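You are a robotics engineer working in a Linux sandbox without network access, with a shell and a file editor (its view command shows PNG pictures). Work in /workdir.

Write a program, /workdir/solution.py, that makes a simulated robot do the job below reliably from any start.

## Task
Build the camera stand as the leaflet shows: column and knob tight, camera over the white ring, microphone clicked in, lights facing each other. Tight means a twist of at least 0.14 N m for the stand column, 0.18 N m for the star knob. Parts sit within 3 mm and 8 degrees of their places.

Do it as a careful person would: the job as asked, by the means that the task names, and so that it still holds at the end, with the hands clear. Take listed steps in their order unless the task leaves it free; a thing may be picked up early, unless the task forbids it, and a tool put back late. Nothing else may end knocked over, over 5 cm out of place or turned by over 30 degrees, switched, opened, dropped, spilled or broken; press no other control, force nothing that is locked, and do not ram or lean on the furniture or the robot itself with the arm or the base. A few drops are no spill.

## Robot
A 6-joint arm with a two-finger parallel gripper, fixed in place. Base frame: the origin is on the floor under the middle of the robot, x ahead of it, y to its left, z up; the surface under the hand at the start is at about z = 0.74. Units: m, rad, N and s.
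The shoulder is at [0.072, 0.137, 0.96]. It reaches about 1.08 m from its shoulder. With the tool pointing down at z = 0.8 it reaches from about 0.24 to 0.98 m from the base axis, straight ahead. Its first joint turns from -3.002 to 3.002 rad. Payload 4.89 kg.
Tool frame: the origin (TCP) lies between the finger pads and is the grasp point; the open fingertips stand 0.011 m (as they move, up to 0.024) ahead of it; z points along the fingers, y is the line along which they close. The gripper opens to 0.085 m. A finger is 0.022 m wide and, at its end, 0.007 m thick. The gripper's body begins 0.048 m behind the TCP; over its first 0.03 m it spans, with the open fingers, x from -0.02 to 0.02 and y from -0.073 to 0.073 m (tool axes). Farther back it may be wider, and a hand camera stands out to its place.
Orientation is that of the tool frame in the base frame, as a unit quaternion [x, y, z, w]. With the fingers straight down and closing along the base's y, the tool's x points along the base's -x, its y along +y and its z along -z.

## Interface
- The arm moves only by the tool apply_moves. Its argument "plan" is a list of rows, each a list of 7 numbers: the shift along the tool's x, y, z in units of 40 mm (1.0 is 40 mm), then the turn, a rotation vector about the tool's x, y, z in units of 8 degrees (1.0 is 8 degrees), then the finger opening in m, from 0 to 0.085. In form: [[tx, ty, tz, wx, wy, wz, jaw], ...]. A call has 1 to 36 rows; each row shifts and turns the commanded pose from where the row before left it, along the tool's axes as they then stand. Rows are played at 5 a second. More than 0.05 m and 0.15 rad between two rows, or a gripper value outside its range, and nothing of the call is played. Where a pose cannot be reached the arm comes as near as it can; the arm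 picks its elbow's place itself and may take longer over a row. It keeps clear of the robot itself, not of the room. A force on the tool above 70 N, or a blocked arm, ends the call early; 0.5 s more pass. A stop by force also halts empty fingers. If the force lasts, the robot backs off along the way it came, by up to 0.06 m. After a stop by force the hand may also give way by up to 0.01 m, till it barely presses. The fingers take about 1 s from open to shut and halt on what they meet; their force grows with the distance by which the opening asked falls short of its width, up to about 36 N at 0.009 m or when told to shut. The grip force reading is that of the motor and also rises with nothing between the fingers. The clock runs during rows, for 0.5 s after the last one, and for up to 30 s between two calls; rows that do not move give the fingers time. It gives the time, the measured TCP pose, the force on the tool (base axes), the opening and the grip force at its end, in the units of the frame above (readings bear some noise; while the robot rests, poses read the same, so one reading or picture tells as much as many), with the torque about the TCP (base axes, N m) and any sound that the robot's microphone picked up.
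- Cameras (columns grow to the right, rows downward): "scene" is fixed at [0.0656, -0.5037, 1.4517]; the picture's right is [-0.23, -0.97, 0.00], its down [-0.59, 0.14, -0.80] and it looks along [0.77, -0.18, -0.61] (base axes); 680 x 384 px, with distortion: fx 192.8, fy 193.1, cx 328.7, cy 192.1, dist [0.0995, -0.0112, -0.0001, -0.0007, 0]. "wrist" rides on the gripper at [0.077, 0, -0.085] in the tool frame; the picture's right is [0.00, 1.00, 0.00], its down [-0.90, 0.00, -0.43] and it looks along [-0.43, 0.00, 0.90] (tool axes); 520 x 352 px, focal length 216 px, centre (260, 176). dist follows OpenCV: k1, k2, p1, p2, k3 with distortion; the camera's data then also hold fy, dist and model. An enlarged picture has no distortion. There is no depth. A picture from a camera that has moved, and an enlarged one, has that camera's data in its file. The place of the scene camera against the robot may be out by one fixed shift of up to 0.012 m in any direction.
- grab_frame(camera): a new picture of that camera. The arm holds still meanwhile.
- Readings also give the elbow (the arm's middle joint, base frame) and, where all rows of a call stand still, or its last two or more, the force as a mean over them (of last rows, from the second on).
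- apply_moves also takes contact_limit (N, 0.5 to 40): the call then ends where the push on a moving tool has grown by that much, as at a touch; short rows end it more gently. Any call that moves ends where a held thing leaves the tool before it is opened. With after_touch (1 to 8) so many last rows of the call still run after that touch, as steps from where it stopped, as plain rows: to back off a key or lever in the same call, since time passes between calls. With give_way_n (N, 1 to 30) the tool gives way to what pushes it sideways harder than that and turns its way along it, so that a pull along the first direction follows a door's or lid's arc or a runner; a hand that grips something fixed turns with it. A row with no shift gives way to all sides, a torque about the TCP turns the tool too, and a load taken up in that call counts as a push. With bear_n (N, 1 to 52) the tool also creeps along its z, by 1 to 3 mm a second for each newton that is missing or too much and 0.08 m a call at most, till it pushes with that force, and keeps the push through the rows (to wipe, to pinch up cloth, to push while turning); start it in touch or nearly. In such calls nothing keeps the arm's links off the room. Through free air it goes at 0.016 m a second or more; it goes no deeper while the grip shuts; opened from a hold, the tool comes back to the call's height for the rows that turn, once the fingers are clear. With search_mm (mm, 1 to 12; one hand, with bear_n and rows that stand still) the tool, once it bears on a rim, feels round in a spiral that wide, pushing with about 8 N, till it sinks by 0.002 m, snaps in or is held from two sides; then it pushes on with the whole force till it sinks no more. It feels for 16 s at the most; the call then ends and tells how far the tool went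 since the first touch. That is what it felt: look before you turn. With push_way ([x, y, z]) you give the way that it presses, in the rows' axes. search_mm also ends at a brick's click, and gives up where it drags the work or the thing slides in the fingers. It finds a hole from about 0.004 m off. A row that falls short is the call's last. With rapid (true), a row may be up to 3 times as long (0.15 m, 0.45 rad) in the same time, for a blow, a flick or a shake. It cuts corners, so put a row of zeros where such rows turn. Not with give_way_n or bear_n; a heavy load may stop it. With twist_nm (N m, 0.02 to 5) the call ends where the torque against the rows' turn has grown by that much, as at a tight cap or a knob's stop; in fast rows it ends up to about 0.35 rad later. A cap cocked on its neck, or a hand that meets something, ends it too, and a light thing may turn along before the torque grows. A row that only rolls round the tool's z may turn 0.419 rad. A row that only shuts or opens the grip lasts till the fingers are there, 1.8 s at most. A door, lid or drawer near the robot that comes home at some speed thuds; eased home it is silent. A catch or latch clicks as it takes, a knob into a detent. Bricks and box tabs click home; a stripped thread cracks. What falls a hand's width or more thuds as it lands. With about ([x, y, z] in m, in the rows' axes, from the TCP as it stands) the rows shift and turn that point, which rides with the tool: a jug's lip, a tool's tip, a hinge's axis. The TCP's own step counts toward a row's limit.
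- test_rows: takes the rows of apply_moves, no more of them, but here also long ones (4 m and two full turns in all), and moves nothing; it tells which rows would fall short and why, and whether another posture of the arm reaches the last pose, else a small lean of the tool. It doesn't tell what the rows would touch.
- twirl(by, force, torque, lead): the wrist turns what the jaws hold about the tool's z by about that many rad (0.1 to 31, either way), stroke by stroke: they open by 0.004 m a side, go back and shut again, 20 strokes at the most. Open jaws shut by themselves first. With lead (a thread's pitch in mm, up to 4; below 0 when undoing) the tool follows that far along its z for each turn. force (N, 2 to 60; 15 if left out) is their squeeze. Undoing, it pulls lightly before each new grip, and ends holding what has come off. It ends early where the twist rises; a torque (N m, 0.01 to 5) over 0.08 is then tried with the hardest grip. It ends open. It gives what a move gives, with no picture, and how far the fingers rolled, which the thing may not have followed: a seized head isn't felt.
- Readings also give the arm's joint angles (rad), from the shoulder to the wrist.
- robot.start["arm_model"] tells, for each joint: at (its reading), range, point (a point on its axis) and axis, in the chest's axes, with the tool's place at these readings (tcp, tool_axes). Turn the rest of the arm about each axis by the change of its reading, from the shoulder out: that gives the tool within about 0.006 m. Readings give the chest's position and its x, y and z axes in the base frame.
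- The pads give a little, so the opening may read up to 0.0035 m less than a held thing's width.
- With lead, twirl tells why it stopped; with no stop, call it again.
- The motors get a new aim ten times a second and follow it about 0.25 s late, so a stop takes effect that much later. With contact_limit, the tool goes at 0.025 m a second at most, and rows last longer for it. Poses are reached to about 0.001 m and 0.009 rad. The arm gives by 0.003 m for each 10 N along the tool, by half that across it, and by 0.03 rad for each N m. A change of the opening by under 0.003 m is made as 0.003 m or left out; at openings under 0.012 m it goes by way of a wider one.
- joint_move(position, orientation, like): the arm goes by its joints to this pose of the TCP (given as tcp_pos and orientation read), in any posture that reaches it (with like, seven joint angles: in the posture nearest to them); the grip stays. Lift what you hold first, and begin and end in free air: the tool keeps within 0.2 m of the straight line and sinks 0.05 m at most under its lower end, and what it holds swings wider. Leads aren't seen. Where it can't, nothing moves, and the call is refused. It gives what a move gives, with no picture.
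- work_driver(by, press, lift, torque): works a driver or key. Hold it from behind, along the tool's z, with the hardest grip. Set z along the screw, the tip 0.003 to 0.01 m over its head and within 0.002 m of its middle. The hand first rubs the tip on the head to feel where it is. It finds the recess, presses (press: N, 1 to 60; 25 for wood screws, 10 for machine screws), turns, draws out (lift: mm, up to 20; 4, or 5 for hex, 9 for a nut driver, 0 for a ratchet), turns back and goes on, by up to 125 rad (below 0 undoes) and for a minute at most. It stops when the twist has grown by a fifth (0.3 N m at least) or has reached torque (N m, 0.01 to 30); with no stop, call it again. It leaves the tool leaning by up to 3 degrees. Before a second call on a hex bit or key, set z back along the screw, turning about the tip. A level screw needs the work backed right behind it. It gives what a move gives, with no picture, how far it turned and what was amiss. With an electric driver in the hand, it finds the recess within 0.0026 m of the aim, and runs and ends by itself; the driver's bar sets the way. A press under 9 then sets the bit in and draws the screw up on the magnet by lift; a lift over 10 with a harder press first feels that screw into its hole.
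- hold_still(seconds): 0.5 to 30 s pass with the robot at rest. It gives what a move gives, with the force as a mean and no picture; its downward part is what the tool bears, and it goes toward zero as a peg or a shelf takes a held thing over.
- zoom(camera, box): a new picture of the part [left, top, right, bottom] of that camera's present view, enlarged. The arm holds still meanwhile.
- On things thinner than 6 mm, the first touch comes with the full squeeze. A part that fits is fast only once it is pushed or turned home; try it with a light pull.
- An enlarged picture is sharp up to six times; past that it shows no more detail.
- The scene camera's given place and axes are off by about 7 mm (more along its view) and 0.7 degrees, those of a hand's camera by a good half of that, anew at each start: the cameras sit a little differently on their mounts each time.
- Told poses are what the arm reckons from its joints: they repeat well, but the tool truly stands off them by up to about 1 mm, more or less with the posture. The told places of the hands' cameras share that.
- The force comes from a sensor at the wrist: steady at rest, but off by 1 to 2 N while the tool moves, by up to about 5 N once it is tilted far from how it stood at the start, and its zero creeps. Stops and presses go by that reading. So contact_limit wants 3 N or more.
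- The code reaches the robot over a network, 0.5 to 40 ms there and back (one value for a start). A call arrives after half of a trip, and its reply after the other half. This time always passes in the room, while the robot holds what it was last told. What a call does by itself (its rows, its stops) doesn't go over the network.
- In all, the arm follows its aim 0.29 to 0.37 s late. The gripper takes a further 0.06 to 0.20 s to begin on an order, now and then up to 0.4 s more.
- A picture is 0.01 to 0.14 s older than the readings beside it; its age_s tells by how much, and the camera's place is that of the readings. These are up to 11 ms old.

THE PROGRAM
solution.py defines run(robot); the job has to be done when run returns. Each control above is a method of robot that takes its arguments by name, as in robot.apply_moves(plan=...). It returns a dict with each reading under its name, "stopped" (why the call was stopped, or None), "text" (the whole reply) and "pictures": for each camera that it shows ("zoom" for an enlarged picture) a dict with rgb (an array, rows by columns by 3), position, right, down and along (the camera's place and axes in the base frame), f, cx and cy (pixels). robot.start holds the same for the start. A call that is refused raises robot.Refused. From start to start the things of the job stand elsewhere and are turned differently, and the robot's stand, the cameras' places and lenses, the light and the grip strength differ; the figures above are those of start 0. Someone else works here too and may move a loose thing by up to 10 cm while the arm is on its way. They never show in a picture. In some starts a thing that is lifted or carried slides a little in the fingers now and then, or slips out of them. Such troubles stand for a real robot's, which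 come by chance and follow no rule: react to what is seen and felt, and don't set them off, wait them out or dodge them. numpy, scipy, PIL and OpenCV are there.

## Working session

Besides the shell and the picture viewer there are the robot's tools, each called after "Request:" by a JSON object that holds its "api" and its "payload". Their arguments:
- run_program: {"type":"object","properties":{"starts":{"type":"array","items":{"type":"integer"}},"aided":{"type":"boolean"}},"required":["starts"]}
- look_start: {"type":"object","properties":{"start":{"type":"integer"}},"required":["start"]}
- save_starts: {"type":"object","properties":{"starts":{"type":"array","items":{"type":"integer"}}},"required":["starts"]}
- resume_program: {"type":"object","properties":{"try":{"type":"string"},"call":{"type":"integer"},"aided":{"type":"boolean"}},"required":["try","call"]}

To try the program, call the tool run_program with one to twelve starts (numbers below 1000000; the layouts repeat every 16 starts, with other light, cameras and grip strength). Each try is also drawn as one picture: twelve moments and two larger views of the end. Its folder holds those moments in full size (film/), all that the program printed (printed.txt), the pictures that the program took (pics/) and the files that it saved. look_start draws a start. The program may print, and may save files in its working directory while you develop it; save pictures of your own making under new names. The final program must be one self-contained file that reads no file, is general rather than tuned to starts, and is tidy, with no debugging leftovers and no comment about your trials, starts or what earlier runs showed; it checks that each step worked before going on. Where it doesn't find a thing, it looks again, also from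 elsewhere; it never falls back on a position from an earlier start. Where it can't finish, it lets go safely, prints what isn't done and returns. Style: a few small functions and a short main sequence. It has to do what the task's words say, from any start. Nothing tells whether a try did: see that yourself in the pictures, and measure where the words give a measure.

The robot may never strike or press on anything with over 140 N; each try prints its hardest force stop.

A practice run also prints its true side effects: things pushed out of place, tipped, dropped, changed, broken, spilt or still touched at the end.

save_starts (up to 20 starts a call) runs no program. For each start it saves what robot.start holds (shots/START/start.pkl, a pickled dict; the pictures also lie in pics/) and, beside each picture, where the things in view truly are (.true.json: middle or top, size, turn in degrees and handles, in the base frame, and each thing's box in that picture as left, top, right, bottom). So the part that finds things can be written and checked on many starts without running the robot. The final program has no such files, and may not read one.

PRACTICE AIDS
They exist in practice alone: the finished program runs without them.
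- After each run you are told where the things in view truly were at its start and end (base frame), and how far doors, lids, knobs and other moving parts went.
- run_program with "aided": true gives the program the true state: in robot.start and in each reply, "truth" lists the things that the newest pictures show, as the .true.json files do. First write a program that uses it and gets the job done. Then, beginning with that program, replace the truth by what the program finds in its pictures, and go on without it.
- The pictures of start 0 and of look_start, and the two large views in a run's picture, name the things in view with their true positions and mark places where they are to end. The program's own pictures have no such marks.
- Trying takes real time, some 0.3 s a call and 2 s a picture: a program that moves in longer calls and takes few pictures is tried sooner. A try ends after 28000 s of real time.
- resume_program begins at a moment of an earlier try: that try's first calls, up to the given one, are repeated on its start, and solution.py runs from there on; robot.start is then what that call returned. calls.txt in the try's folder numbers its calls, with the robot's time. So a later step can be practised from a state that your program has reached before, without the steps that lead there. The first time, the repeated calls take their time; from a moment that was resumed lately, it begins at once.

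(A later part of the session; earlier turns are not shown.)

```bash
cd /workdir; cat dev/core.py dev/d6.py dev/d8.py dev/d9.py dev/lst.py dev/show.py dev/tile.py; ls runs/014_start18 | head -50; ls runs/014_start18/pics | wc -l
```

```text
import os
os.environ['OMP_NUM_THREADS']=os.environ['OPENBLAS_NUM_THREADS']='1'
import glob,json,sys,os,pickle,time
_src="".join(open(f).read() for f in sorted(glob.glob("/workdir/src/*.py")))+open("/workdir/dev/x_log.py").read()
open('/workdir/dev/_all.py','w').write(_src)
exec(compile(_src,'/workdir/dev/_all.py','exec'))
np.set_printoptions(precision=4,suppress=True,linewidth=200)
def load(f,jaw=0.085):
    j=json.load(open(f[:-4]+'.json')); j={k:(np.array(v) if isinstance(v,list) else v) for k,v in j.items()}
    j['rgb']=cv2.imread(f)[...,::-1].copy(); v=View(j,jaw); v.name=f; v.raw=j['rgb']; return v
def save(f,im): cv2.imwrite(f,np.ascontiguousarray(im[...,::-1]))
def tile(ims,cols):
    h=max(i.shape[0] for i in ims);w=max(i.shape[1] for i in ims)
    ims=[cv2.copyMakeBorder(i,0,h-i.shape[0],0,w-i.shape[1],0) for i in ims]
    while len(ims)%cols: ims.append(ims[0]*0)
    return np.vstack([np.hstack(ims[i:i+cols]) for i in range(0,len(ims),cols)])
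def draw(view,items,sc=1,gamma=0.8,others=()):
    im=(255*(view.raw/255.)**gamma).astype(np.uint8)
    if sc!=1: im=cv2.resize(im,None,fx=sc,fy=sc,interpolation=cv2.INTER_CUBIC)
    for shape,pose in items:
        e=measure_edges(shape,pose,view,2*MM,[o for o in list(others) if o[1] is not pose])
        if e is None: continue
        sup=(e.strength*np.exp(-0.5*(e.offsets/np.maximum(.6*MM,e.pixel)[:,None])**2)).max(1)
        for p,s in zip((view.project(e.points)[0]+.5)*sc-.5,sup):
            cv2.circle(im,tuple(int(round(x*4)) for x in p),4,(0,255,0) if s>.35 else (255,0,255),-1,cv2.LINE_AA,2)
    return im
def ortho(v,pose,w,h,res,grid=0.01,gamma=.7):
    xs=np.arange(-w,w,res);ys=np.arange(h,-h,-res)
    P=pose[:3,3]+xs[None,:,None]*pose[:3,0]+ys[:,None,None]*pose[:3,1]
    im=cv2.remap(v.raw,v.project(P)[0].astype(np.float32),None,cv2.INTER_CUBIC)
    im=(255*(im/255.)**gamma).astype(np.uint8)
    if grid:
        for k in range(-int(w/grid),int(w/grid)+1):
            for l in range(-int(h/grid),int(h/grid)+1):
                cv2.circle(im,(int(round((k*grid+w)/res)),int(round((h-l*grid)/res))),2 if k==0 or l==0 else 1,(255,0,255) if k==0 or l==0 else (0,255,0),-1)
    return im
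def fitdims(make,P,poses,viewsets,free,slack=[.005]*3+[.1]*3,reaches=(4,3,2,1.5,1,1,1),mount=False):
    """make(P)->Shape ; joint fit of poses (one for each view set), dims, optionally the mount"""
    P=dict(P); poses=list(poses); n=len(poses); nf=len(free); N=6*n+nf+6
    prior=np.diag(1/np.square(list(slack)*n+[3*MM]*nf+([5*MM]*3+[.01]*3 if mount else [1e-8]*6)))
    drift=np.zeros(N)
    for reach in reaches:
        S=make(P); found=[];Js=[]
        dS=[make({**P,k:P[k]+0.01}).solids for k in free]
        for i,(pose,views) in enumerate(zip(poses,viewsets)):
            for v in views:
                e=measure_edges(S,pose,v,reach*MM)
                if e is None: continue
                J=np.zeros((len(e.points),N)); J[:,6*i:6*i+6]=rigid_jacobian(e,carry(pose,S.middle))
                loc=carry(inverse(pose),e.points); nl=e.pulls@pose[:3,:3]
                c=np.array([s.centre for s in S.solids])[e.groups//3];h=np.array([s.half for s in S.solids])[e.groups//3]
                u=np.where(h>1e-6,(loc-c)/np.maximum(h,1e-6),0)
                for k,sol in enumerate(dS):
                    c2=np.array([s.centre for s in sol])[e.groups//3];h2=np.array([s.half for s in sol])[e.groups//3]
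                    J[:,6*n+k]=(((c2-c)+u*(h2-h))*nl).sum(1)/(0.01*MM)
                J[:,-6:]=-rigid_jacobian(e,v.pose[:3,3])@np.kron(np.eye(2),v.pose[:3,:3])
                found.append(e);Js.append(J)
        st=solve(found,Js,prior,drift*0,reach*MM,max(reach/6,.25)*MM)
        for i in range(n): poses[i]=shift(st[6*i:6*i+3])@turn_about(carry(poses[i],S.middle),st[6*i+3:6*i+6])@poses[i]
        for k,name in enumerate(free): P[name]+=st[6*n+k]/MM
        View.mount_error=View.mount_error@shift(st[-6:-3])@turn(st[-3:])
    print({k:round(float(P[k]),2) for k in free})
    return P,poses
def me(): return np.r_[View.mount_error[:3,3]/MM,Rotation.from_matrix(View.mount_error[:3,:3]).as_rotvec()/DEG]
def ps(p): return np.r_[p[:3,3],Rotation.from_matrix(p[:3,:3]).as_euler('xyz')/DEG]
from d2 import *
def rundir(k): return glob.glob(f'/workdir/runs/00[89]_start{k+16}')[0]
def survey(k): return [load(f) for f in sorted(glob.glob(rundir(k)+'/pics/*zoom.png'))]
def truth(k):
    T=json.load(open(rundir(k)+'/truth.json')); out=[]
    for t in T:
        if not any(t['name']==u['name'] and length(np.array(t['centre'])-u['centre'])<.01 for u in out): out.append(t)
    return out
if __name__=='__main__':
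  for k in range(16):
    V=survey(k); t=[t for t in truth(k) if 'stand base' in t['name']][0]
    p0=shift([*t['centre'][:2],TABLE])@turn(t['yaw']*DEG*Z)
    out=[]
    for vs in (V[8:],V):
        View.mount_error=np.eye(4); p=calibrate(BASE.shape,p0,vs); out.append(me()); 
        if vs is not V: np.save(f'cal{k}.npy',View.mount_error); ag=agreement(BASE.shape,p,vs)[0]; dp=(p-p0)[:2,3]/MM
    m=View.mount_error; M=matches(V)
    res=lambda x: np.concatenate([tri(V,*mm,m@shift(x[:3])@turn(x[3:6]),1)[0] for mm in M]+[x[:3]*300,x[3:]*100])
    x=np.zeros(6)
    for sc in (1,.3): x=least_squares(res,x,loss='cauchy',f_scale=sc,x_scale=1e-3).x
    View.mount_error=m@shift(x[:3])@turn(x[3:6])
    print(k,round(ag,2),dp.round(1),out[0].round(2),(out[1]-out[0]).round(2),(me()-out[0]).round(2),len(res(x)))
from d6 import *
NAMES={'base':'stand base','white board':'white parts','cream board':'cream parts'}
for k in map(int,sys.argv[1:]):
    V=survey(k); T=truth(k); t=[t for t in T if 'stand base' in t['name']][0]
    p0=shift([*t['centre'][:2],TABLE])@turn(t['yaw']*DEG*Z)
    View.mount_error=np.eye(4); p=calibrate(BASE.shape,p0,V); np.save(f'cal{k}.npy',View.mount_error)
    t0=time.time(); vol=Volume(V,p[:2,3]+[.12,0],(.42,.62))
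    known=[]; line=''
    for kind in (BASE,MIC_BOARD,POST_BOARD,ARM,COLUMN,CUBE,LIGHT,LIGHT,KNOB,MIC,COLLAR,WASHER,WEIGHT,POST,POST,LEAFLET):
        t0=time.time(); R=find(kind,vol,V,known,[known[2].pose@shift(np.array([*at,8])*MM) for at in POST_HOLDERS] if kind is POST else [])
        tt=[t for t in T if NAMES.get(kind.name,kind.name) in t['name']]
        err=lambda th:min([length((th.middle-t['centre'])[:2 if kind is LEAFLET else 3]) for t in tt]+[9])/MM
        if not R: print('   NONE',kind.name); continue
        s,th=R[0]; th=th if kind in FURNITURE else polish(th,V,known); known.append(th); e=err(th)
        wrong=[round(float(s),2) for s,u in R if err(u)>15][:1]
        tilt=np.arccos(np.clip(th.pose[2,2],-1,1))/DEG; t=min(tt,key=lambda t:length(th.middle-t['centre'])) if tt else dict(tilt=0)
        line+=f"{kind.name.split()[-1][:4]} {s*100:.0f}/{max(wrong+[0])*100:.0f}"+(f' ERR{e:.0f}' if e>4 else '')+(f" TILT{tilt:.0f}v{t['tilt']}" if abs(tilt-t['tilt'])>12 and kind is not LEAFLET else '')+', '
    print(k,line,flush=True); pickle.dump([(t.kind.name,t.pose) for t in known],open(f'found{k}.pkl','wb'))
from d6 import *
def calviews(k):
    V=survey(k); t=[t for t in truth(k) if 'stand base' in t['name']][0]
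    View.mount_error=np.eye(4); calibrate(BASE.shape,shift([*t['centre'][:2],TABLE])@turn(t['yaw']*DEG*Z),V)
    np.save(f'cal{k}.npy',View.mount_error)
    for v in V: v.told=v.pose
    View.mount_error=np.eye(4); return V
def tp(k,name,S):
    t=[t for t in truth(k) if name in t['name']][0]
    return shift(t['centre'])@turn(t['yaw']*DEG*Z)@shift(-S.middle)
if __name__=='__main__':
    VV={k:calviews(k) for k in range(16)}
    def job(name,mk,P,free,ks,slack):
        P,poses=fitdims(mk,P,[tp(k,name,mk(P)) for k in ks],[VV[k] for k in ks],free,slack=slack,reaches=(6,5,4,3,2,2,1.5,1.5,1,1))
        print([round(float(agreement(mk(P),p,VV[k])),2) for k,p in zip(ks,poses)]); return P,poses
    fl=[.001,.001,1e-5,1e-5,1e-5,.01]
    job('white parts',lambda p:Shape(box(260,330,0,8,PLAIN),*[box(p['w'],p['w'],8,28,PLAIN,(x,115)) for x in (-80,-20)],disc(p['d'],8,p['h'],PLAIN,(p['x'],p['y'])),spacing=3),dict(w=24,d=9,h=21,x=72,y=105),list('wdhxy'),range(8),fl)
    job('cream parts',lambda p:Shape(box(260,330,0,8,PLAIN),disc(p['d'],8,20,PLAIN,(p['x'],p['y'])),mark(p['m'],20,DARK,(p['x'],p['y'])),spacing=3),dict(d=22,x=-75,y=110,m=7),list('dxym'),range(8),fl)
    mk=lambda p:Shape(disc(p['hd'],0,p['hh'],BLACK),mark(p['hm'],p['hh'],PLAIN),box(p['w'],p['e']+92,p['b'],p['t'],BLACK,(0,(p['e']-92)/2)),disc(p['pd'],p['t'],34,PLAIN,(0,p['py'])),
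       disc(p['jd'],p['t'],p['jh'],PLAIN,(0,p['jy'])),mark(p['jm'],p['jh'],DARK,(0,p['jy'])),*frame(52,44,p['cb'],p['ch'],BLACK,(0,p['cy'])),*frame(52,p['o'],p['cb'],p['l'],BLACK,(0,p['cy'])))
    ks=[k for k in range(16) if [t for t in truth(k) if 'camera arm' in t['name']][0]['tilt']<2]; print(ks)
    P,poses=job('camera arm',mk,dict(hd=32,hh=18,hm=13,w=20,e=86,b=0,t=12,pd=8,py=75,jd=15,jh=22,jy=-60,jm=6,cb=0,ch=18,cy=-115,o=30,l=4),'hd hh hm w e b t pd py jd jh jy jm cb ch cy o l'.split(),ks,[.001,.001,1e-5,1e-5,1e-5,.01])
import json,sys
for s in range(int(sys.argv[1]),int(sys.argv[2])):
    print('start',s)
    seen=[]
    for cam in ['scene','wrist']:
        for t in json.load(open(f'shots/{s}/pics/000_{cam}.true.json'))['things']:
            k=(t['name'],str(t.get('centre')))
            if k in seen: continue
            seen.append(k)
            if 'yaw' in t: print('   ',t['name'],t['centre'],t['yaw'],t['tilt'],t['foot_top_z'])
            else: print('   ',t)
from d6 import *
KINDS={k.name:k for k in globals().values() if isinstance(k,Kind)}
if __name__=='__main__':
    k=int(sys.argv[1]); V=survey(k); View.mount_error=np.load(f'cal{k}.npy')
    items=[(KINDS[n].shape,p) for n,p in pickle.load(open(f'found{k}.pkl','rb'))]
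    idx=list(map(int,sys.argv[2:])) or range(8)
    save('t.png',tile([draw(V[i],items,1 if len(idx)>4 else 1.5,others=items) for i in idx],3 if len(idx)>4 else 2))
import sys,cv2,numpy as np
out=sys.argv[1]; cols=int(sys.argv[2]); sc=float(sys.argv[3])
ims=[cv2.imread(f) for f in sys.argv[4:]]
h=max(i.shape[0] for i in ims);w=max(i.shape[1] for i in ims)
ims=[cv2.copyMakeBorder(i,0,h-i.shape[0],0,w-i.shape[1],0) for i in ims]
while len(ims)%cols: ims.append(ims[0]*0)
m=np.vstack([np.hstack(ims[i:i+cols]) for i in range(0,len(ims),cols)])
cv2.imwrite(out,cv2.resize(m,None,fx=sc,fy=sc,interpolation=cv2.INTER_CUBIC if sc>1 else cv2.INTER_AREA))
calls.txt
film
film.png
log.txt
pics
printed.txt
solution.py
state_10.pkl
state_11.pkl
state_3.pkl
state_4.pkl
state_5.pkl
state_6.pkl
state_7.pkl
state_8.pkl
state_9.pkl
state_over10.pkl
state_over2.pkl
state_over3.pkl
state_over4.pkl
state_over5.pkl
state_over6.pkl
state_over7.pkl
state_over8.pkl
state_over9.pkl
156
```

```bash
cd /workdir; cat runs/014_start18/log.txt | cut -c1-330; cat runs/014_start18/printed.txt | head; ls runs/014_start18/pics | tr '\n' ' ' | cut -c1-2500
```

```text
[85 298s] ===== stop collar
[85 298s] grip stop collar 0.34 direct 0.34 lean 0 stop None
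[92 308s] inspect stop collar 0.82 [ 0.147  0.2   -0.481] z [-0.03  -0.031  0.999] [0.59  0.04  0.755]
[92 308s] grip stop collar 0.36 direct 0.36 lean 0 stop None
[95 314s] grasped 0.0335 0.034 [-0.37  0.05  0.95] [-0.005 -0.008 -0.211]
[103 327s] parent stand column 0.7 [-0.33   0.046 -0.859] [ 0.091 -0.077 -0.   ]
[104 327s] held 0.73 0.73 [-1.203  0.186  0.173] [0.231 0.798 0.05 ]
[105 328s] STATE over2
[106 332s]   < {'contact_limit': 6} tcp_pos: [0.6918, -0.1894, 0.9244] | force: [-0.1, 0.5, 1.3] | moment: [-0.07, -0.07, 0.01] | grip_width: 0.0335 | stopped in row 3: touch
[106 332s] lowered [ 0.167 -0.034 -0.378] [-0.1  0.5  1.3]
[107 333s]   < {'contact_limit': 10} tcp_pos: [0.6918, -0.1894, 0.9238] | force: [0.0, 0.4, 0.0] | moment: [-0.06, -0.1, -0.02] | grip_width: 0.0335 | stopped in row 1: touch
[107 333s] pushed [ 0.167 -0.034 -0.978] [0.  0.4 0. ]
[112 340s] expected [ 0.693 -0.19   0.902] 0.8942
[112 340s]   T stop collar [0.692, -0.189, 0.903] -62.0 0 [0.895, 0.911]
[112 340s]   T stand column [0.692, -0.189, 0.857] -42.0 0 [0.765, 0.95]
[112 340s] STATE 3
[112 340s] ===== camera arm
[112 340s] grip camera arm 0.37 direct 0.37 lean 0 stop None
[117 348s] inspect camera arm 0.65 [-0.1 -0.3  1.8] z [-0.009  0.005  1.   ] [ 0.665 -0.56   0.768]
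[117 348s] grip camera arm 0.31 direct 0.31 lean 0 stop None
[120 354s] grasped 0.0221 0.02 [-0.82  0.5   0.83] [0.76  0.589 0.069]
[125 363s]    MOVED microphone [0.802, -0.512, 0.759] -56.0 91
[127 365s] parent stand column 0.34 [ 0.152  0.326 -0.011] [-0.006  0.005  0.   ]
[128 365s] held 0.62 0.62 [-0.3  0.1  1.6] [ 0.6  1.9 -0. ]
[129 367s] STATE over3
[130 369s]   < {'contact_limit': 6} tcp_pos: [0.6607, -0.1913, 0.9652] | force: [-1.9, 0.0, 0.2] | moment: [0.01, -0.1, 0.01] | grip_width: 0.0221 | stopped in row 2: touch
[130 369s] lowered [-0.2 -0.  24.3] [-1.9  0.   0.2]
[131 372s]   < {'bear_n': 10, 'search_mm': 3, 'push_way': [0.042202547406053184, -0.006905980579181584, 0.9990852077899463]} tcp_pos: [0.6601, -0.1913, 0.9425] | force: [-0.1, 0.7, 1.5] | mean force: [-1.99, 1.08, 3.65] | moment: [-0.09, -0.13, -0.02] | grip_width: 0.0221 | the tool went since the first touch: [-0.0006, -0.0002,
[131 372s] searched [-0.8 -0.   1.6]
[132 373s]   < {'contact_limit': 10} tcp_pos: [0.6601, -0.1914, 0.9424] | force: [0.0, 0.7, 1.2] | moment: [-0.1, -0.1, -0.02] | grip_width: 0.0221 | stopped in row 1: touch
[132 373s] pushed [-0.8 -0.1  1.5] [0.  0.7 1.2]
[137 381s] expected [ 0.665 -0.191  0.927] 0.91
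[137 381s]   T stop collar [0.692, -0.189, 0.903] -62.0 0 [0.895, 0.911]
[137 381s]   T camera arm [0.664, -0.191, 0.927] -87.0 3 [0.904, 0.951]
[137 381s]   T stand column [0.692, -0.189, 0.857] -42.0 0 [0.765, 0.95]
[137 381s] STATE 4
[137 381s] ===== brass washer
[137 381s] grip brass washer 0.82 direct 0.82 lean 15 stop None
[142 390s] inspect brass washer 0.73 [-0.379  0.01  -1.1  ] z [-0.007  0.439  0.898] [0.688 0.245 0.749]
[142 390s] grip brass washer 0.8 direct 0.8 lean 0 stop None
[145 397s] grasped 0.0281 0.028 [-1.8  0.1  1.2] [ 0.129 -0.077 -0.065]
[154 411s] parent stand column 0.68 [-0.242 -0.267  1.226] [ 0.004 -0.094 -0.   ]
[155 411s] held 0.7 0.7 [-0.798  0.212 -0.005] [ 0.2   -0.14  -0.033]
[156 413s] STATE over4
[157 415s]   < {'contact_limit': 6} tcp_pos: [0.6919, -0.1893, 0.9552] | force: [-0.3, 0.5, 1.3] | moment: [-0.03, -0.09, -0.01] | grip_width: 0.0281 | stopped in row 2: touch
[157 415s] lowered [ 0.145  0.136 -0.023] [-0.3  0.5  1.3]
[158 416s]   < {'contact_limit': 10} tcp_pos: [0.692, -0.1894, 0.955] | force: [-0.2, 0.3, 1.1] | moment: [-0.04, -0.11, -0.01] | grip_width: 0.0281 | stopped in row 1: touch
[158 416s] pushed [ 0.245  0.036 -0.223] [-0.2  0.3  1.1]
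[163 424s] expected [ 0.693 -0.19   0.932] 0.9274
[163 424s]   T stop collar [0.692, -0.189, 0.903] -62.0 0 [0.895, 0.911]
[163 424s]   T camera arm [0.664, -0.191, 0.927] -86.0 3 [0.904, 0.951]
[163 424s]   T brass washer [0.692, -0.189, 0.934] -25.0 3 [0.929, 0.94]
[163 424s]   T stand column [0.692, -0.189, 0.857] -42.0 0 [0.765, 0.95]
[163 424s] STATE 5
[163 424s] ===== star knob
[163 424s] grip star knob 0.04 direct 0.04 lean 0 stop None
[168 431s] inspect star knob 0.78 [-0.107 -0.771  0.135] z [-0.01   0.012  1.   ] [ 0.563 -0.443  0.763]
[168 431s] grip star knob 0.04 direct 0.04 lean 0 stop None
[173 438s] inspect star knob 0.79 [ 0.288  0.09  -0.064] z [-0.027  0.015  1.   ] [ 0.564 -0.443  0.763]
[173 438s] grip star knob 0.04 direct 0.04 lean 0 stop None
[176 444s] grasped 0.0421 0.0385 [-0.61  0.28  0.55] [-0.433  0.062 -0.101]
[181 451s] parent stand column 0.69 [0.174 0.151 0.195] [0.025 0.005 0.   ]
[182 451s] held 0.58 0.58 [0.057 0.067 0.137] [ 0.209  0.04  -0.09 ]
[183 452s] STATE over5
[184 454s]   < {'contact_limit': 6} tcp_pos: [0.6933, -0.19, 0.9789] | force: [-0.1, 0.0, 1.1] | moment: [-0.03, -0.1, -0.02] | grip_width: 0.0421 | stopped in row 1: touch
[184 454s] lowered [ 0.1 -0.2  8.3] [-0.1  0.   1.1]
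[185 523s]   < {'by': 25, 'force': 30, 'torque': 0.25, 'lead': 1.25} tcp_pos: [0.6913, -0.1893, 0.9748] | force: [-0.1, 0.4, 0.4] | mean force: [-0.35, 0.35, 0.08] | moment: [-0.04, -0.03, 0.0] | grip_width: 0.0611 | fingers rolled: 18.326 | strokes: 7
[185 523s] tw [-1.9  0.5  4.2]
[186 589s]   < {'by': 25, 'force': 30, 'torque': 0.25, 'lead': 1.25} tcp_pos: [0.6919, -0.1888, 0.9745] | force: [-0.4, -0.1, 0.4] | mean force: [-0.41, 0.24, 0.17] | moment: [0.02, -0.06, -0.01] | grip_width: 0.0611 | fingers rolled: 15.708 | strokes: 6
[186 589s] tw [-1.3  1.   3.9]
[187 627s]   < {'by': 25, 'force': 30, 'torque': 0.25, 'lead': 1.25} tcp_pos: [0.6924, -0.1884, 0.9746] | force: [-0.3, 0.1, 0.2] | mean force: [-0.2, 0.19, 0.12] | moment: [0.0, -0.06, -0.03] | grip_width: 0.0611 | fingers rolled: 4.154 | strokes: 4 | stopped: the twist at the wrist rose to the torque asked for
[187 627s] tw [-0.8  1.4  4. ]
[191 634s] expected [ 0.693 -0.19   0.951] 0.9365
[191 634s]   T stop collar [0.692, -0.189, 0.903] -61.0 0 [0.895, 0.911]
[191 634s]   T camera arm [0.665, -0.191, 0.928] -86.0 0 [0.911, 0.945]
[191 634s]   T brass washer [0.693, -0.189, 0.933] -24.0 0 [0.929, 0.938]
[191 634s]   T stand column [0.692, -0.189, 0.857] -40.0 0 [0.765, 0.95]
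[191 634s]   T star knob [0.692, -0.189, 0.953] 29.0 0 [0.938, 0.968]
[191 634s] STATE 6
[191 634s] ===== counterweight
[191 634s] grip counterweight 0.34 direct 0.34 lean 15 stop None
[196 641s] inspect counterweight 0.65 [-0.415 -0.652 -0.5  ] z [ 0.002 -0.318  0.948] [ 0.632 -0.632  0.755]
[196 641s] grip counterweight 0.35 direct 0.35 lean 15 stop None
[199 648s] grasped 0.0333 0.034 [-0.11 -0.08  0.19] [-0.478 -0.041  0.693]
[204 656s] parent camera arm 0.57 [0.5 0.4 2.4] [ 0.  -0.  -2.1]
[205 656s] held 0.62 0.62 [-0.531  0.319  0.604] [ 0.598 -0.12  -0.027]
[206 658s] STATE over6
[207 660s]   < {'contact_limit': 6} tcp_pos: [0.759, -0.1853, 0.955] | force: [0.0, 0.0, 0.5] | moment: [0.07, -0.03, 0.0] | grip_width: 0.0333 | stopped in row 2: touch
[207 660s] lowered [ 0.807  0.317 -0.613] [0.  0.  0.5]
[208 661s]   < {'contact_limit': 10} tcp_pos: [0.7589, -0.1852, 0.9535] | force: [-0.3, -0.5, -1.5] | moment: [0.08, 0.0, -0.02] | grip_width: 0.0328 | stopped in row 1: touch
[208 661s] pushed [ 0.7  0.4 -2.1] [-0.3 -0.5 -1.5]
[213 669s] expected [ 0.763 -0.185  0.936] 0.9245
[213 669s]   T stop collar [0.692, -0.189, 0.903] -61.0 0 [0.895, 0.911]
[213 669s]   T camera arm [0.665, -0.191, 0.928] -86.0 0 [0.911, 0.945]
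[213 669s]   T brass washer [0.693, -0.189, 0.933] -24.0 0 [0.929, 0.938]
[213 669s]   T counterweight [0.763, -0.185, 0.936] 166.0 0 [0.925, 0.947]
[213 669s]   T stand column [0.692, -0.189, 0.857] -40.0 0 [0.765, 0.95]
[213 669s]   T star knob [0.692, -0.189, 0.953] 29.0 0 [0.938, 0.968]
[213 669s] STATE 7
[213 669s] ===== cube camera
[213 669s] grip cube camera 0.22 direct 0.22 lean 0 stop None
[218 676s] inspect cube camera 0.82 [-0.07  -0.132 -0.018] z [-0.004 -0.004  1.   ] [ 0.704 -0.474  0.77 ]
[218 676s] grip cube camera 0.22 direct 0.22 lean 0 stop None
[221 682s] grasped 0.0421 0.042 [0.19 0.27 0.33] [-0.064  0.118 -0.22 ]
[228 693s] parent camera arm 0.36 [-0.6 -3.2 -1. ] [ 0.1 -0.   2.9]
[229 693s] held 0.84 0.84 [0.065 0.204 0.012] [ 0.589  0.193 -0.123]
[230 694s] STATE over7
[231 696s]   < {'contact_limit': 6} tcp_pos: [0.5783, -0.192, 0.9703] | force: [0.7, -0.2, 1.7] | moment: [0.02, 0.05, -0.02] | grip_width: 0.0421 | stopped in row 1: touch
[231 696s] lowered [ 0.4 -0.4 14.3] [ 0.7 -0.2  1.7]
[232 713s]   < {'bear_n': 10, 'search_mm': 3, 'push_way': [0.004248324794641318, -0.007876017786106247, 0.9999599592385051]} tcp_pos: [0.5784, -0.1929, 0.9564] | force: [0.2, 0.7, 0.8] | mean force: [-0.28, -0.28, 6.76] | moment: [-0.1, 0.01, -0.02] | grip_width: 0.0421 | the tool went since the first touch: [0.0002, -0.0011, -0
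[232 713s] searched [ 0.502 -1.286  0.433]
[233 714s]   < {'contact_limit': 10} tcp_pos: [0.5783, -0.193, 0.9563] | force: [0.6, 0.4, 0.9] | moment: [-0.08, -0.04, -0.01] | grip_width: 0.0421 | stopped in row 1: touch
[233 714s] pushed [ 0.402 -1.386  0.333] [0.6 0.4 0.9]
[238 722s] expected [ 0.578 -0.191  0.929] 0.9068
[238 722s]   T stop collar [0.692, -0.189, 0.903] -63.0 0 [0.895, 0.911]
[238 722s]   T camera arm [0.665, -0.19, 0.928] -88.0 0 [0.911, 0.945]
[238 722s]   T brass washer [0.693, -0.189, 0.933] -26.0 0 [0.929, 0.938]
[238 722s]   T counterweight [0.763, -0.187, 0.936] 164.0 0 [0.925, 0.947]
[238 722s]   T cube camera [0.578, -0.193, 0.929] -178.0 0 [0.907, 0.951]
[238 722s]   T stand column [0.692, -0.189, 0.857] -42.0 0 [0.765, 0.95]
[238 722s]   T star knob [0.692, -0.189, 0.953] 27.0 0 [0.938, 0.968]
[238 722s] STATE 8
[238 722s] ===== microphone
[238 722s] grip microphone 2.93 direct inf lean 105 stop [[-0.0, -1.0, 0.0], [0.604, -0.383, 0.758]]
[243 731s] inspect microphone 0.76 [ 3.6 -5.6 -0.1] z [ 0.838  0.545 -0.035] [ 0.802 -0.512  0.759]
[243 731s] grip microphone 2.89 direct inf lean 90 stop [[-0.0, -1.0, 0.0], [0.604, -0.383, 0.758]]
[246 739s] grasped 0.0216 0.022 [-0.52  0.32  0.34] [-0.202  0.503  0.153]
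[249 747s]    MOVED microphone [0.604, -0.416, 0.787] 178.0 89
[249 747s] held 0.69 0.69 [-0.701 -0.053  1.159] [-0.23  -1.373  0.126]
[251 750s]   < {'contact_limit': 4} tcp_pos: [0.6042, -0.4276, 0.7766] | force: [-0.4, 0.1, 0.4] | mean force: [-0.49, 1.69, 5.4] | moment: [-0.03, -0.04, -0.02] | grip_width: 0.0216 | stopped in row 3: touch
[251 750s] set down [ 0.43   0.152 -0.456] [-0.5  1.7  5.4]
[253 754s] grip microphone 1.9 direct 1.9 lean 60 stop None
[256 760s]    MOVED microphone [0.604, -0.414, 0.759] -179.0 91
[258 761s] inspect microphone 0.76 [ 0.  -0.1  2.5] z [ 0.013 -0.999  0.052] [ 0.604 -0.415  0.76 ]
[258 761s] grip microphone 1.54 direct 1.54 lean 45 stop None
[261 768s] grasped 0.0216 0.022 [ 2.6  1.4 -0.6] [0.123 0.041 0.273]
[266 776s] parent camera arm 0.59 [-1.2 -1.8  2.8] [ 0.1 -0.1 -1.8]
[267 776s] held 0.74 0.74 [0.442 0.079 1.018] [ 0.196 -1.228 -0.219]
[268 778s] STATE over8
[269 779s]   < {'contact_limit': 6} tcp_pos: [0.6234, -0.1775, 0.9955] | force: [-1.4, -1.1, 1.2] | moment: [0.1, -0.17, 0.13] | grip_width: 0.0216 | stopped in row 1: touch
[269 779s] lowered [ 0.  -0.6  7.9] [-1.4 -1.1  1.2]
[270 785s]   < {'bear_n': 10, 'search_mm': 3, 'push_way': [0.6967316011903268, -0.0037210232814021693, 0.7173222636224964]} tcp_pos: [0.6236, -0.1792, 0.9871] | force: [-1.4, -1.2, 1.9] | mean force: [-1.05, -1.35, 7.43] | moment: [0.11, -0.15, 0.15] | grip_width: 0.0216 | the tool went since the first touch: [0.0004, -0.0017, -
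[270 785s] searched [ 0.2 -2.3 -0.5]
[271 787s] pushed [-0.5 -1.  -2.4] [-5.1  2.2 28.8]
[276 797s] expected [ 0.631 -0.19   0.959] 0.9273
[276 797s]   T stop collar [0.692, -0.189, 0.903] -63.0 0 [0.895, 0.911]
[276 797s]   T camera arm [0.665, -0.19, 0.928] -88.0 0 [0.911, 0.945]
[276 797s]   T brass washer [0.693, -0.189, 0.933] -26.0 0 [0.929, 0.938]
[276 797s]   T counterweight [0.763, -0.187, 0.936] 164.0 0 [0.925, 0.947]
[276 797s]   T cube camera [0.578, -0.193, 0.929] -178.0 0 [0.907, 0.951]
[276 797s]   T stand column [0.692, -0.189, 0.857] -42.0 0 [0.765, 0.95]
[276 797s]   T star knob [0.692, -0.189, 0.953] 27.0 0 [0.938, 0.968]
[276 797s]   T microphone [0.633, -0.192, 0.958] 168.0 0 [0.926, 0.99]
[276 797s] STATE 9
[276 797s] ===== lamp post
[276 797s] grip lamp post 0.01 direct 0.01 lean 0 stop None
[281 805s] inspect lamp post 0.58 [-3.8  0.2 -0.2] z [0.072 0.001 0.997] [0.775 0.13  0.798]
[281 805s] grip lamp post 0.01 direct 0.01 lean 0 stop None
[284 811s] grasped 0.014 0.014 [-0.15  0.54  0.08] [ 0.414 -0.495 -0.12 ]
[293 827s] parent base 0.71 [-0.2  0.3  1.7] [ 0.009  0.298 -0.01 ]
[294 827s] held 0.44 0.51 [-0.146  0.909  0.635] [-0.3  5.9 -0. ]
[295 828s] STATE over9
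[296 830s]   < {'contact_limit': 6} tcp_pos: [0.5832, -0.3115, 0.8756] | force: [0.0, 0.3, 0.7] | moment: [-0.02, -0.01, -0.02] | grip_width: 0.014 | stopped in row 1: touch
[296 830s] lowered [-0.4  0.2 20.8] [0.  0.3 0.7]
[297 837s]   < {'bear_n': 10, 'search_mm': 3, 'push_way': [0.10202363999003278, -0.003440618310534308, 0.9947760245546863]} tcp_pos: [0.5876, -0.3113, 0.8529] | force: [0.1, 0.0, 1.3] | mean force: [-0.4, 0.31, 5.87] | moment: [0.05, -0.03, -0.03] | grip_width: 0.014 | the tool went since the first touch: [0.0043, 0.0004, -0.022
[297 837s] searched [ 4.   0.4 -1.9]
[298 838s]   < {'contact_limit': 10} tcp_pos: [0.5875, -0.3114, 0.8529] | force: [0.3, 0.0, 0.9] | moment: [0.0, -0.03, -0.03] | grip_width: 0.014 | stopped in row 1: touch
[298 838s] pushed [ 3.9  0.3 -1.9] [0.3 0.  0.9]
[303 845s] expected [ 0.584 -0.31   0.81 ] 0.7595
[303 845s]   T stop collar [0.692, -0.189, 0.903] -63.0 0 [0.895, 0.911]
[303 845s]   T camera arm [0.665, -0.19, 0.928] -88.0 0 [0.911, 0.945]
[303 845s]   T brass washer [0.693, -0.189, 0.933] -26.0 0 [0.929, 0.938]
[303 845s]   T counterweight [0.763, -0.187, 0.936] 164.0 0 [0.925, 0.947]
[303 845s]   T cube camera [0.578, -0.193, 0.929] -178.0 0 [0.907, 0.951]
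[303 845s]   T lamp post [0.778, 0.19, 0.798] -90.0 0 [0.748, 0.848]
[303 845s]   T lamp post [0.598, -0.31, 0.809] -87.0 13 [0.759, 0.859]
[303 845s]   T stand column [0.692, -0.189, 0.857] -42.0 0 [0.765, 0.95]
[303 845s]   T star knob [0.692, -0.189, 0.953] 27.0 0 [0.938, 0.968]
[303 845s]   T microphone [0.633, -0.192, 0.958] 168.0 0 [0.926, 0.99]
[303 845s] STATE 10
[303 845s] ===== lamp post
[303 845s] grip lamp post 0.0 direct 0.0 lean 0 stop None
[310 857s] inspect lamp post 0.58 [-3.   0.5 -3. ] z [ 0.081 -0.003  0.997] [0.776 0.19  0.796]
[310 857s] grip lamp post 0.01 direct 0.01 lean 0 stop None
[313 863s] grasped 0.014 0.014 [0.32 0.68 0.3 ] [-0.226  0.384  0.295]
[322 876s] parent base 0.65 [ 0.124 -0.928 -1.166] [ 0.006 -0.054 -0.053]
[323 876s] held 0.37 0.55 [-1.345  0.141  1.373] [ 0.7 -4.2 -0.2]
[324 877s] STATE over10
[325 880s]   < {'contact_limit': 6} tcp_pos: [0.5714, -0.0818, 0.8515] | force: [0.4, 1.3, 0.7] | mean force: [2.49, 2.72, 7.28] | moment: [-0.07, -0.02, 0.01] | grip_width: 0.014 | stopped in row 3: touch
[325 880s] lowered [ 0.4  0.3 -4. ] [2.5 2.7 7.3]
[326 881s]   < {'contact_limit': 10} tcp_pos: [0.5716, -0.0817, 0.8514] | force: [0.4, 0.9, 1.0] | moment: [-0.06, -0.02, 0.0] | grip_width: 0.014 | stopped in row 1: touch
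[326 881s] pushed [ 0.6  0.4 -4.1] [0.4 0.9 1. ]
[331 889s] expected [ 0.572 -0.082  0.81 ] 0.7598
[331 889s]   T stop collar [0.692, -0.189, 0.903] -63.0 0 [0.895, 0.911]
[331 889s]   T camera arm [0.665, -0.19, 0.928] -88.0 0 [0.911, 0.945]
[331 889s]   T brass washer [0.693, -0.189, 0.933] -26.0 0 [0.929, 0.938]
[331 889s]   T counterweight [0.763, -0.187, 0.936] 164.0 0 [0.925, 0.947]
[331 889s]   T cube camera [0.578, -0.193, 0.929] -178.0 0 [0.907, 0.951]
[331 889s]   T lamp post [0.571, -0.081, 0.809] -87.0 0 [0.759, 0.859]
[331 889s]   T lamp post [0.597, -0.31, 0.809] -87.0 13 [0.759, 0.859]
[331 889s]   T stand column [0.692, -0.189, 0.857] -42.0 0 [0.765, 0.95]
[331 889s]   T star knob [0.692, -0.189, 0.953] 27.0 0 [0.938, 0.968]
[331 889s]   T microphone [0.633, -0.192, 0.958] 168.0 0 [0.926, 0.99]
[331 889s] STATE 11
[331 889s] ===== film light
[331 889s] grip film light 0.05 direct 0.05 lean 0 stop None
[336 899s] inspect film light 0.7 [-2.9  0.7 -0.8] z [ 0.095 -0.038  0.995] [0.673 0.126 0.775]
[336 899s] grip film light 0.07 direct 0.07 lean 0 stop None
[341 906s] inspect film light 0.7 [ 3.  -1.2  0.3] z [-0.006  0.003  1.   ] [0.676 0.125 0.775]
[341 906s] grip film light 0.05 direct 0.05 lean 0 stop None
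[346 914s] inspect film light 0.69 [-3.4  1.1 -0.5] z [ 0.115 -0.042  0.993] [0.673 0.126 0.775]
[346 914s] grip film light 0.08 direct 0.08 lean 0 stop None
[351 922s] inspect film light 0.72 [ 3.2 -1.   0.4] z [-0.004 -0.001  1.   ] [0.676 0.125 0.775]
[351 922s] grip film light 0.05 direct 0.05 lean 0 stop None
[356 929s] inspect film light 0.7 [-3.2  0.8 -0.3] z [ 0.109 -0.036  0.993] [0.673 0.126 0.775]
[356 929s] grip film light 0.08 direct 0.08 lean 0 stop None
[361 937s] inspect film light 0.71 [ 3.4 -0.9  0.5] z [-0.004 -0.001  1.   ] [0.676 0.125 0.775]
[361 937s] grip film light 0.05 direct 0.05 lean 0 stop None
[366 944s] inspect film light 0.67 [-3.2  1.1 -0.5] z [ 0.106 -0.047  0.993] [0.673 0.126 0.775]
[366 944s] grip film light 0.07 direct 0.07 lean 0 stop None
[371 952s] inspect film light 0.74 [ 3.2 -1.   0.4] z [-0.004  0.     1.   ] [0.676 0.125 0.775]
[371 952s] grip film light 0.05 direct 0.05 lean 0 stop None
[376 960s] inspect film light 0.69 [-0.763 -0.499 -0.496] z [0.01  0.016 1.   ] [0.676 0.125 0.775]
[376 960s] Traceback (most recent call last):
  File "solution.py", line 1108, in run
    try: body(w)
         ~~~~^^^
  File "solution.py", line 1140, in body
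    for st in STEPS[1:]: simple(w,st)
                         ~~~~~~^^^^^^
  File "solution.py", line 1115, in simple
    w.take(th,w.built[st.parent].pose@st.seat,st.depth+.02,st.twist>0)
    ~~~~~~^^^^^^^^^^^^^^^^^^^^^^^^^^^^^^^^^^^^^^^^^^^^^^^^^^^^^^^^^^^^
  File "solution.py", line 972, in take
    raise Trouble(f"the {thing.kind.name} could not be brought into the right grip")
<run_path>.Trouble: the film light could not be brought into the right grip

115_wrist.json 115_wrist.png 122_zoom.json 122_zoom.png 124_zoom.json 124_zoom.png 132_zoom.json 132_zoom.png 137_zoom.json 137_zoom.png 138_zoom.json 138_zoom.png 146_zoom.json 146_zoom.png 150_zoom.json 150_zoom.png 152_zoom.json 152_zoom.png 160_zoom.json 160_zoom.png 163_zoom.json 163_zoom.png 164_zoom.json 164_zoom.png 173_zoom.json 173_zoom.png 177_zoom.json 177_zoom.png 179_zoom.json 179_zoom.png 187_zoom.json 187_zoom.png 192_zoom.json 192_zoom.png 193_zoom.json 193_zoom.png 201_zoom.json 201_zoom.png 204_zoom.json 204_zoom.png 206_zoom.json 206_zoom.png 210_zoom.json 210_zoom.png 212_zoom.json 212_zoom.png 218_zoom.json 218_zoom.png 220_zoom.json 220_zoom.png 221_zoom.json 221_zoom.png 233_zoom.json 233_zoom.png 236_zoom.json 236_zoom.png 238_zoom.json 238_zoom.png 244_zoom.json 244_zoom.png 246_zoom.json 246_zoom.png 247_zoom.json 247_zoom.png 256_zoom.json 256_zoom.png 259_zoom.json 259_zoom.png 261_zoom.json 261_zoom.png 269_zoom.json 269_zoom.png 271_zoom.json 271_zoom.png 272_zoom.json 272_zoom.png 282_zoom.json 282_zoom.png 285_zoom.json 285_zoom.png 287_zoom.json 287_zoom.png 294_zoom.json 294_zoom.png 301_zoom.json 301_zoom.png 303_zoom.json 303_zoom.png 310_zoom.json 310_zoom.png 312_zoom.json 312_zoom.png 313_zoom.json 313_zoom.png 322_zoom.json 322_zoom.png 325_zoom.json 325_zoom.png 327_zoom.json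 327_zoom.png 336_zoom.json 336_zoom.png 340_zoom.json 340_zoom.png 341_zoom.json 341_zoom.png 350_zoom.json 350_zoom.png 355_zoom.json 355_zoom.png 357_zoom.json 357_zoom.png 366_zoom.json 366_zoom.png 370_zoom.json 370_zoom.png 371_zoom.json 371_zoom.png 379_zoom.json 379_zoom.png 382_zoom.json 382_zoom.png 384_zoom.json 384_zoom.png 387_zoom.json 387_zoom.png 389_zoom.json 389_zoom.png 393_zoom.json 393_zoom.png 395_zoom.json 395_zoom.png 398_zoom.json 398_zoom.png 400_zoom.json 400_zoom.png 403_zoom.json 403_zoom.png 405_zoom.json 405_zoom.png 408_zoom.json 408_zoom.png 410_zoom.json 410_zoom.png 413_zoom.json 413_zoom.png 415_zoom.json 415_zoom.png 418_zoom.json 418_zoom.png 420_zoom.json 420_zoom.png 424_zoom.json 424_zoom.png 426_zoom.json 426_zoom.png 
```

View /workdir/runs/014_start18/film.png

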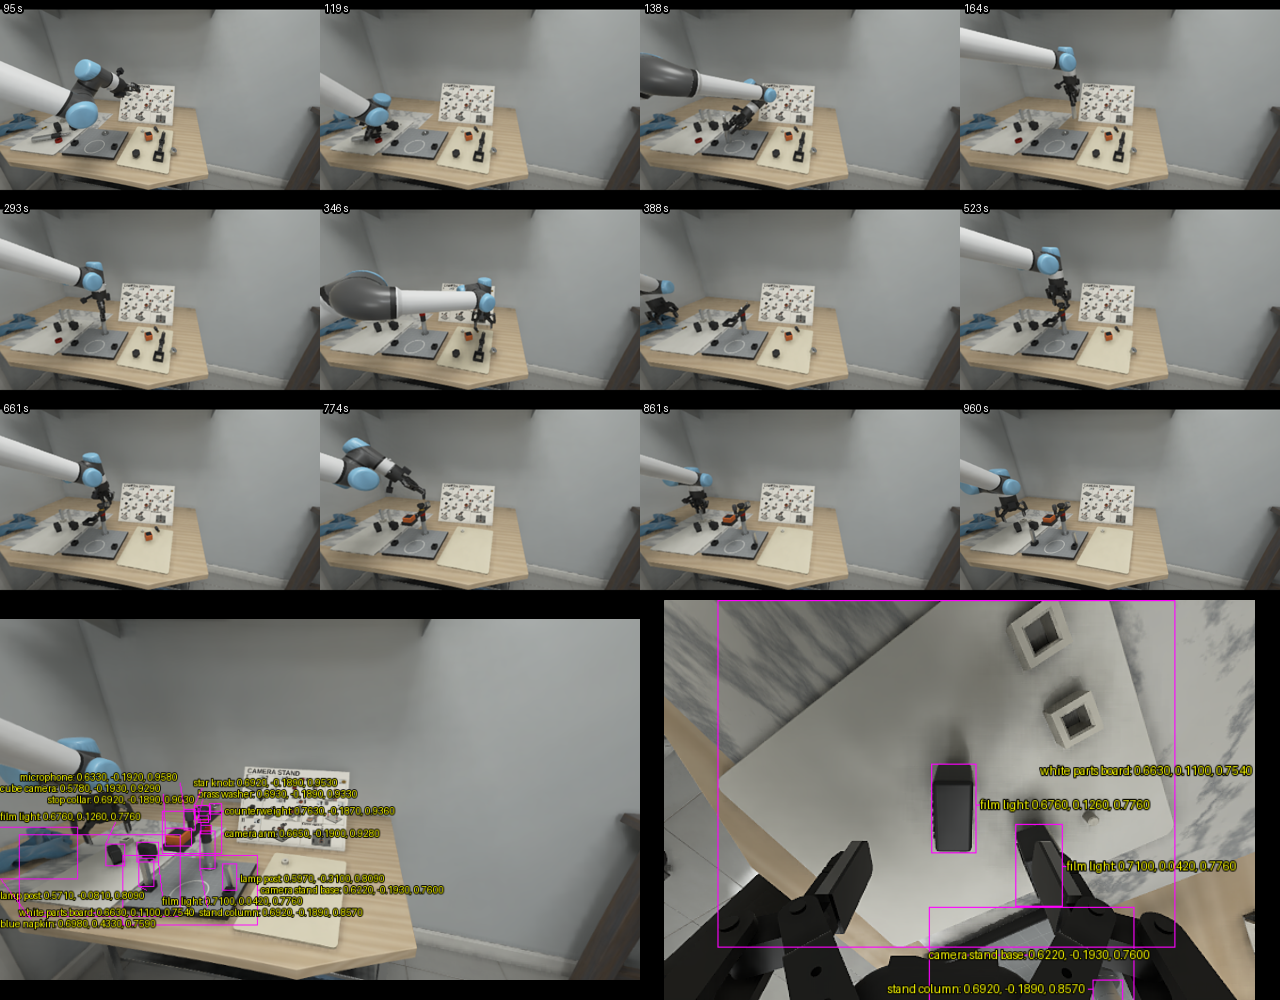

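```bash
cd /workdir/runs/014_start18/pics; python3 /workdir/dev/tile.py /workdir/dev/t.png 3 1 336_zoom.png 340_zoom.png 341_zoom.png 350_zoom.png 355_zoom.png 357_zoom.png 366_zoom.png 370_zoom.png 371_zoom.png 379_zoom.png 382_zoom.png 384_zoom.png; python3 /workdir/dev/tile.py /workdir/dev/t2.png 3 1 150_zoom.png 152_zoom.png 160_zoom.png 163_zoom.png 164_zoom.png 173_zoom.png 233_zoom.png 236_zoom.png 238_zoom.png 244_zoom.png 246_zoom.png 269_zoom.png;  grep -n -E "zoom" ../calls.txt | head -5
```

```text
2:2 3.5 s zoom
4:4 8.4 s zoom
6:6 12.5 s zoom
9:9 23.0 s zoom
11:11 28.5 s zoom
```

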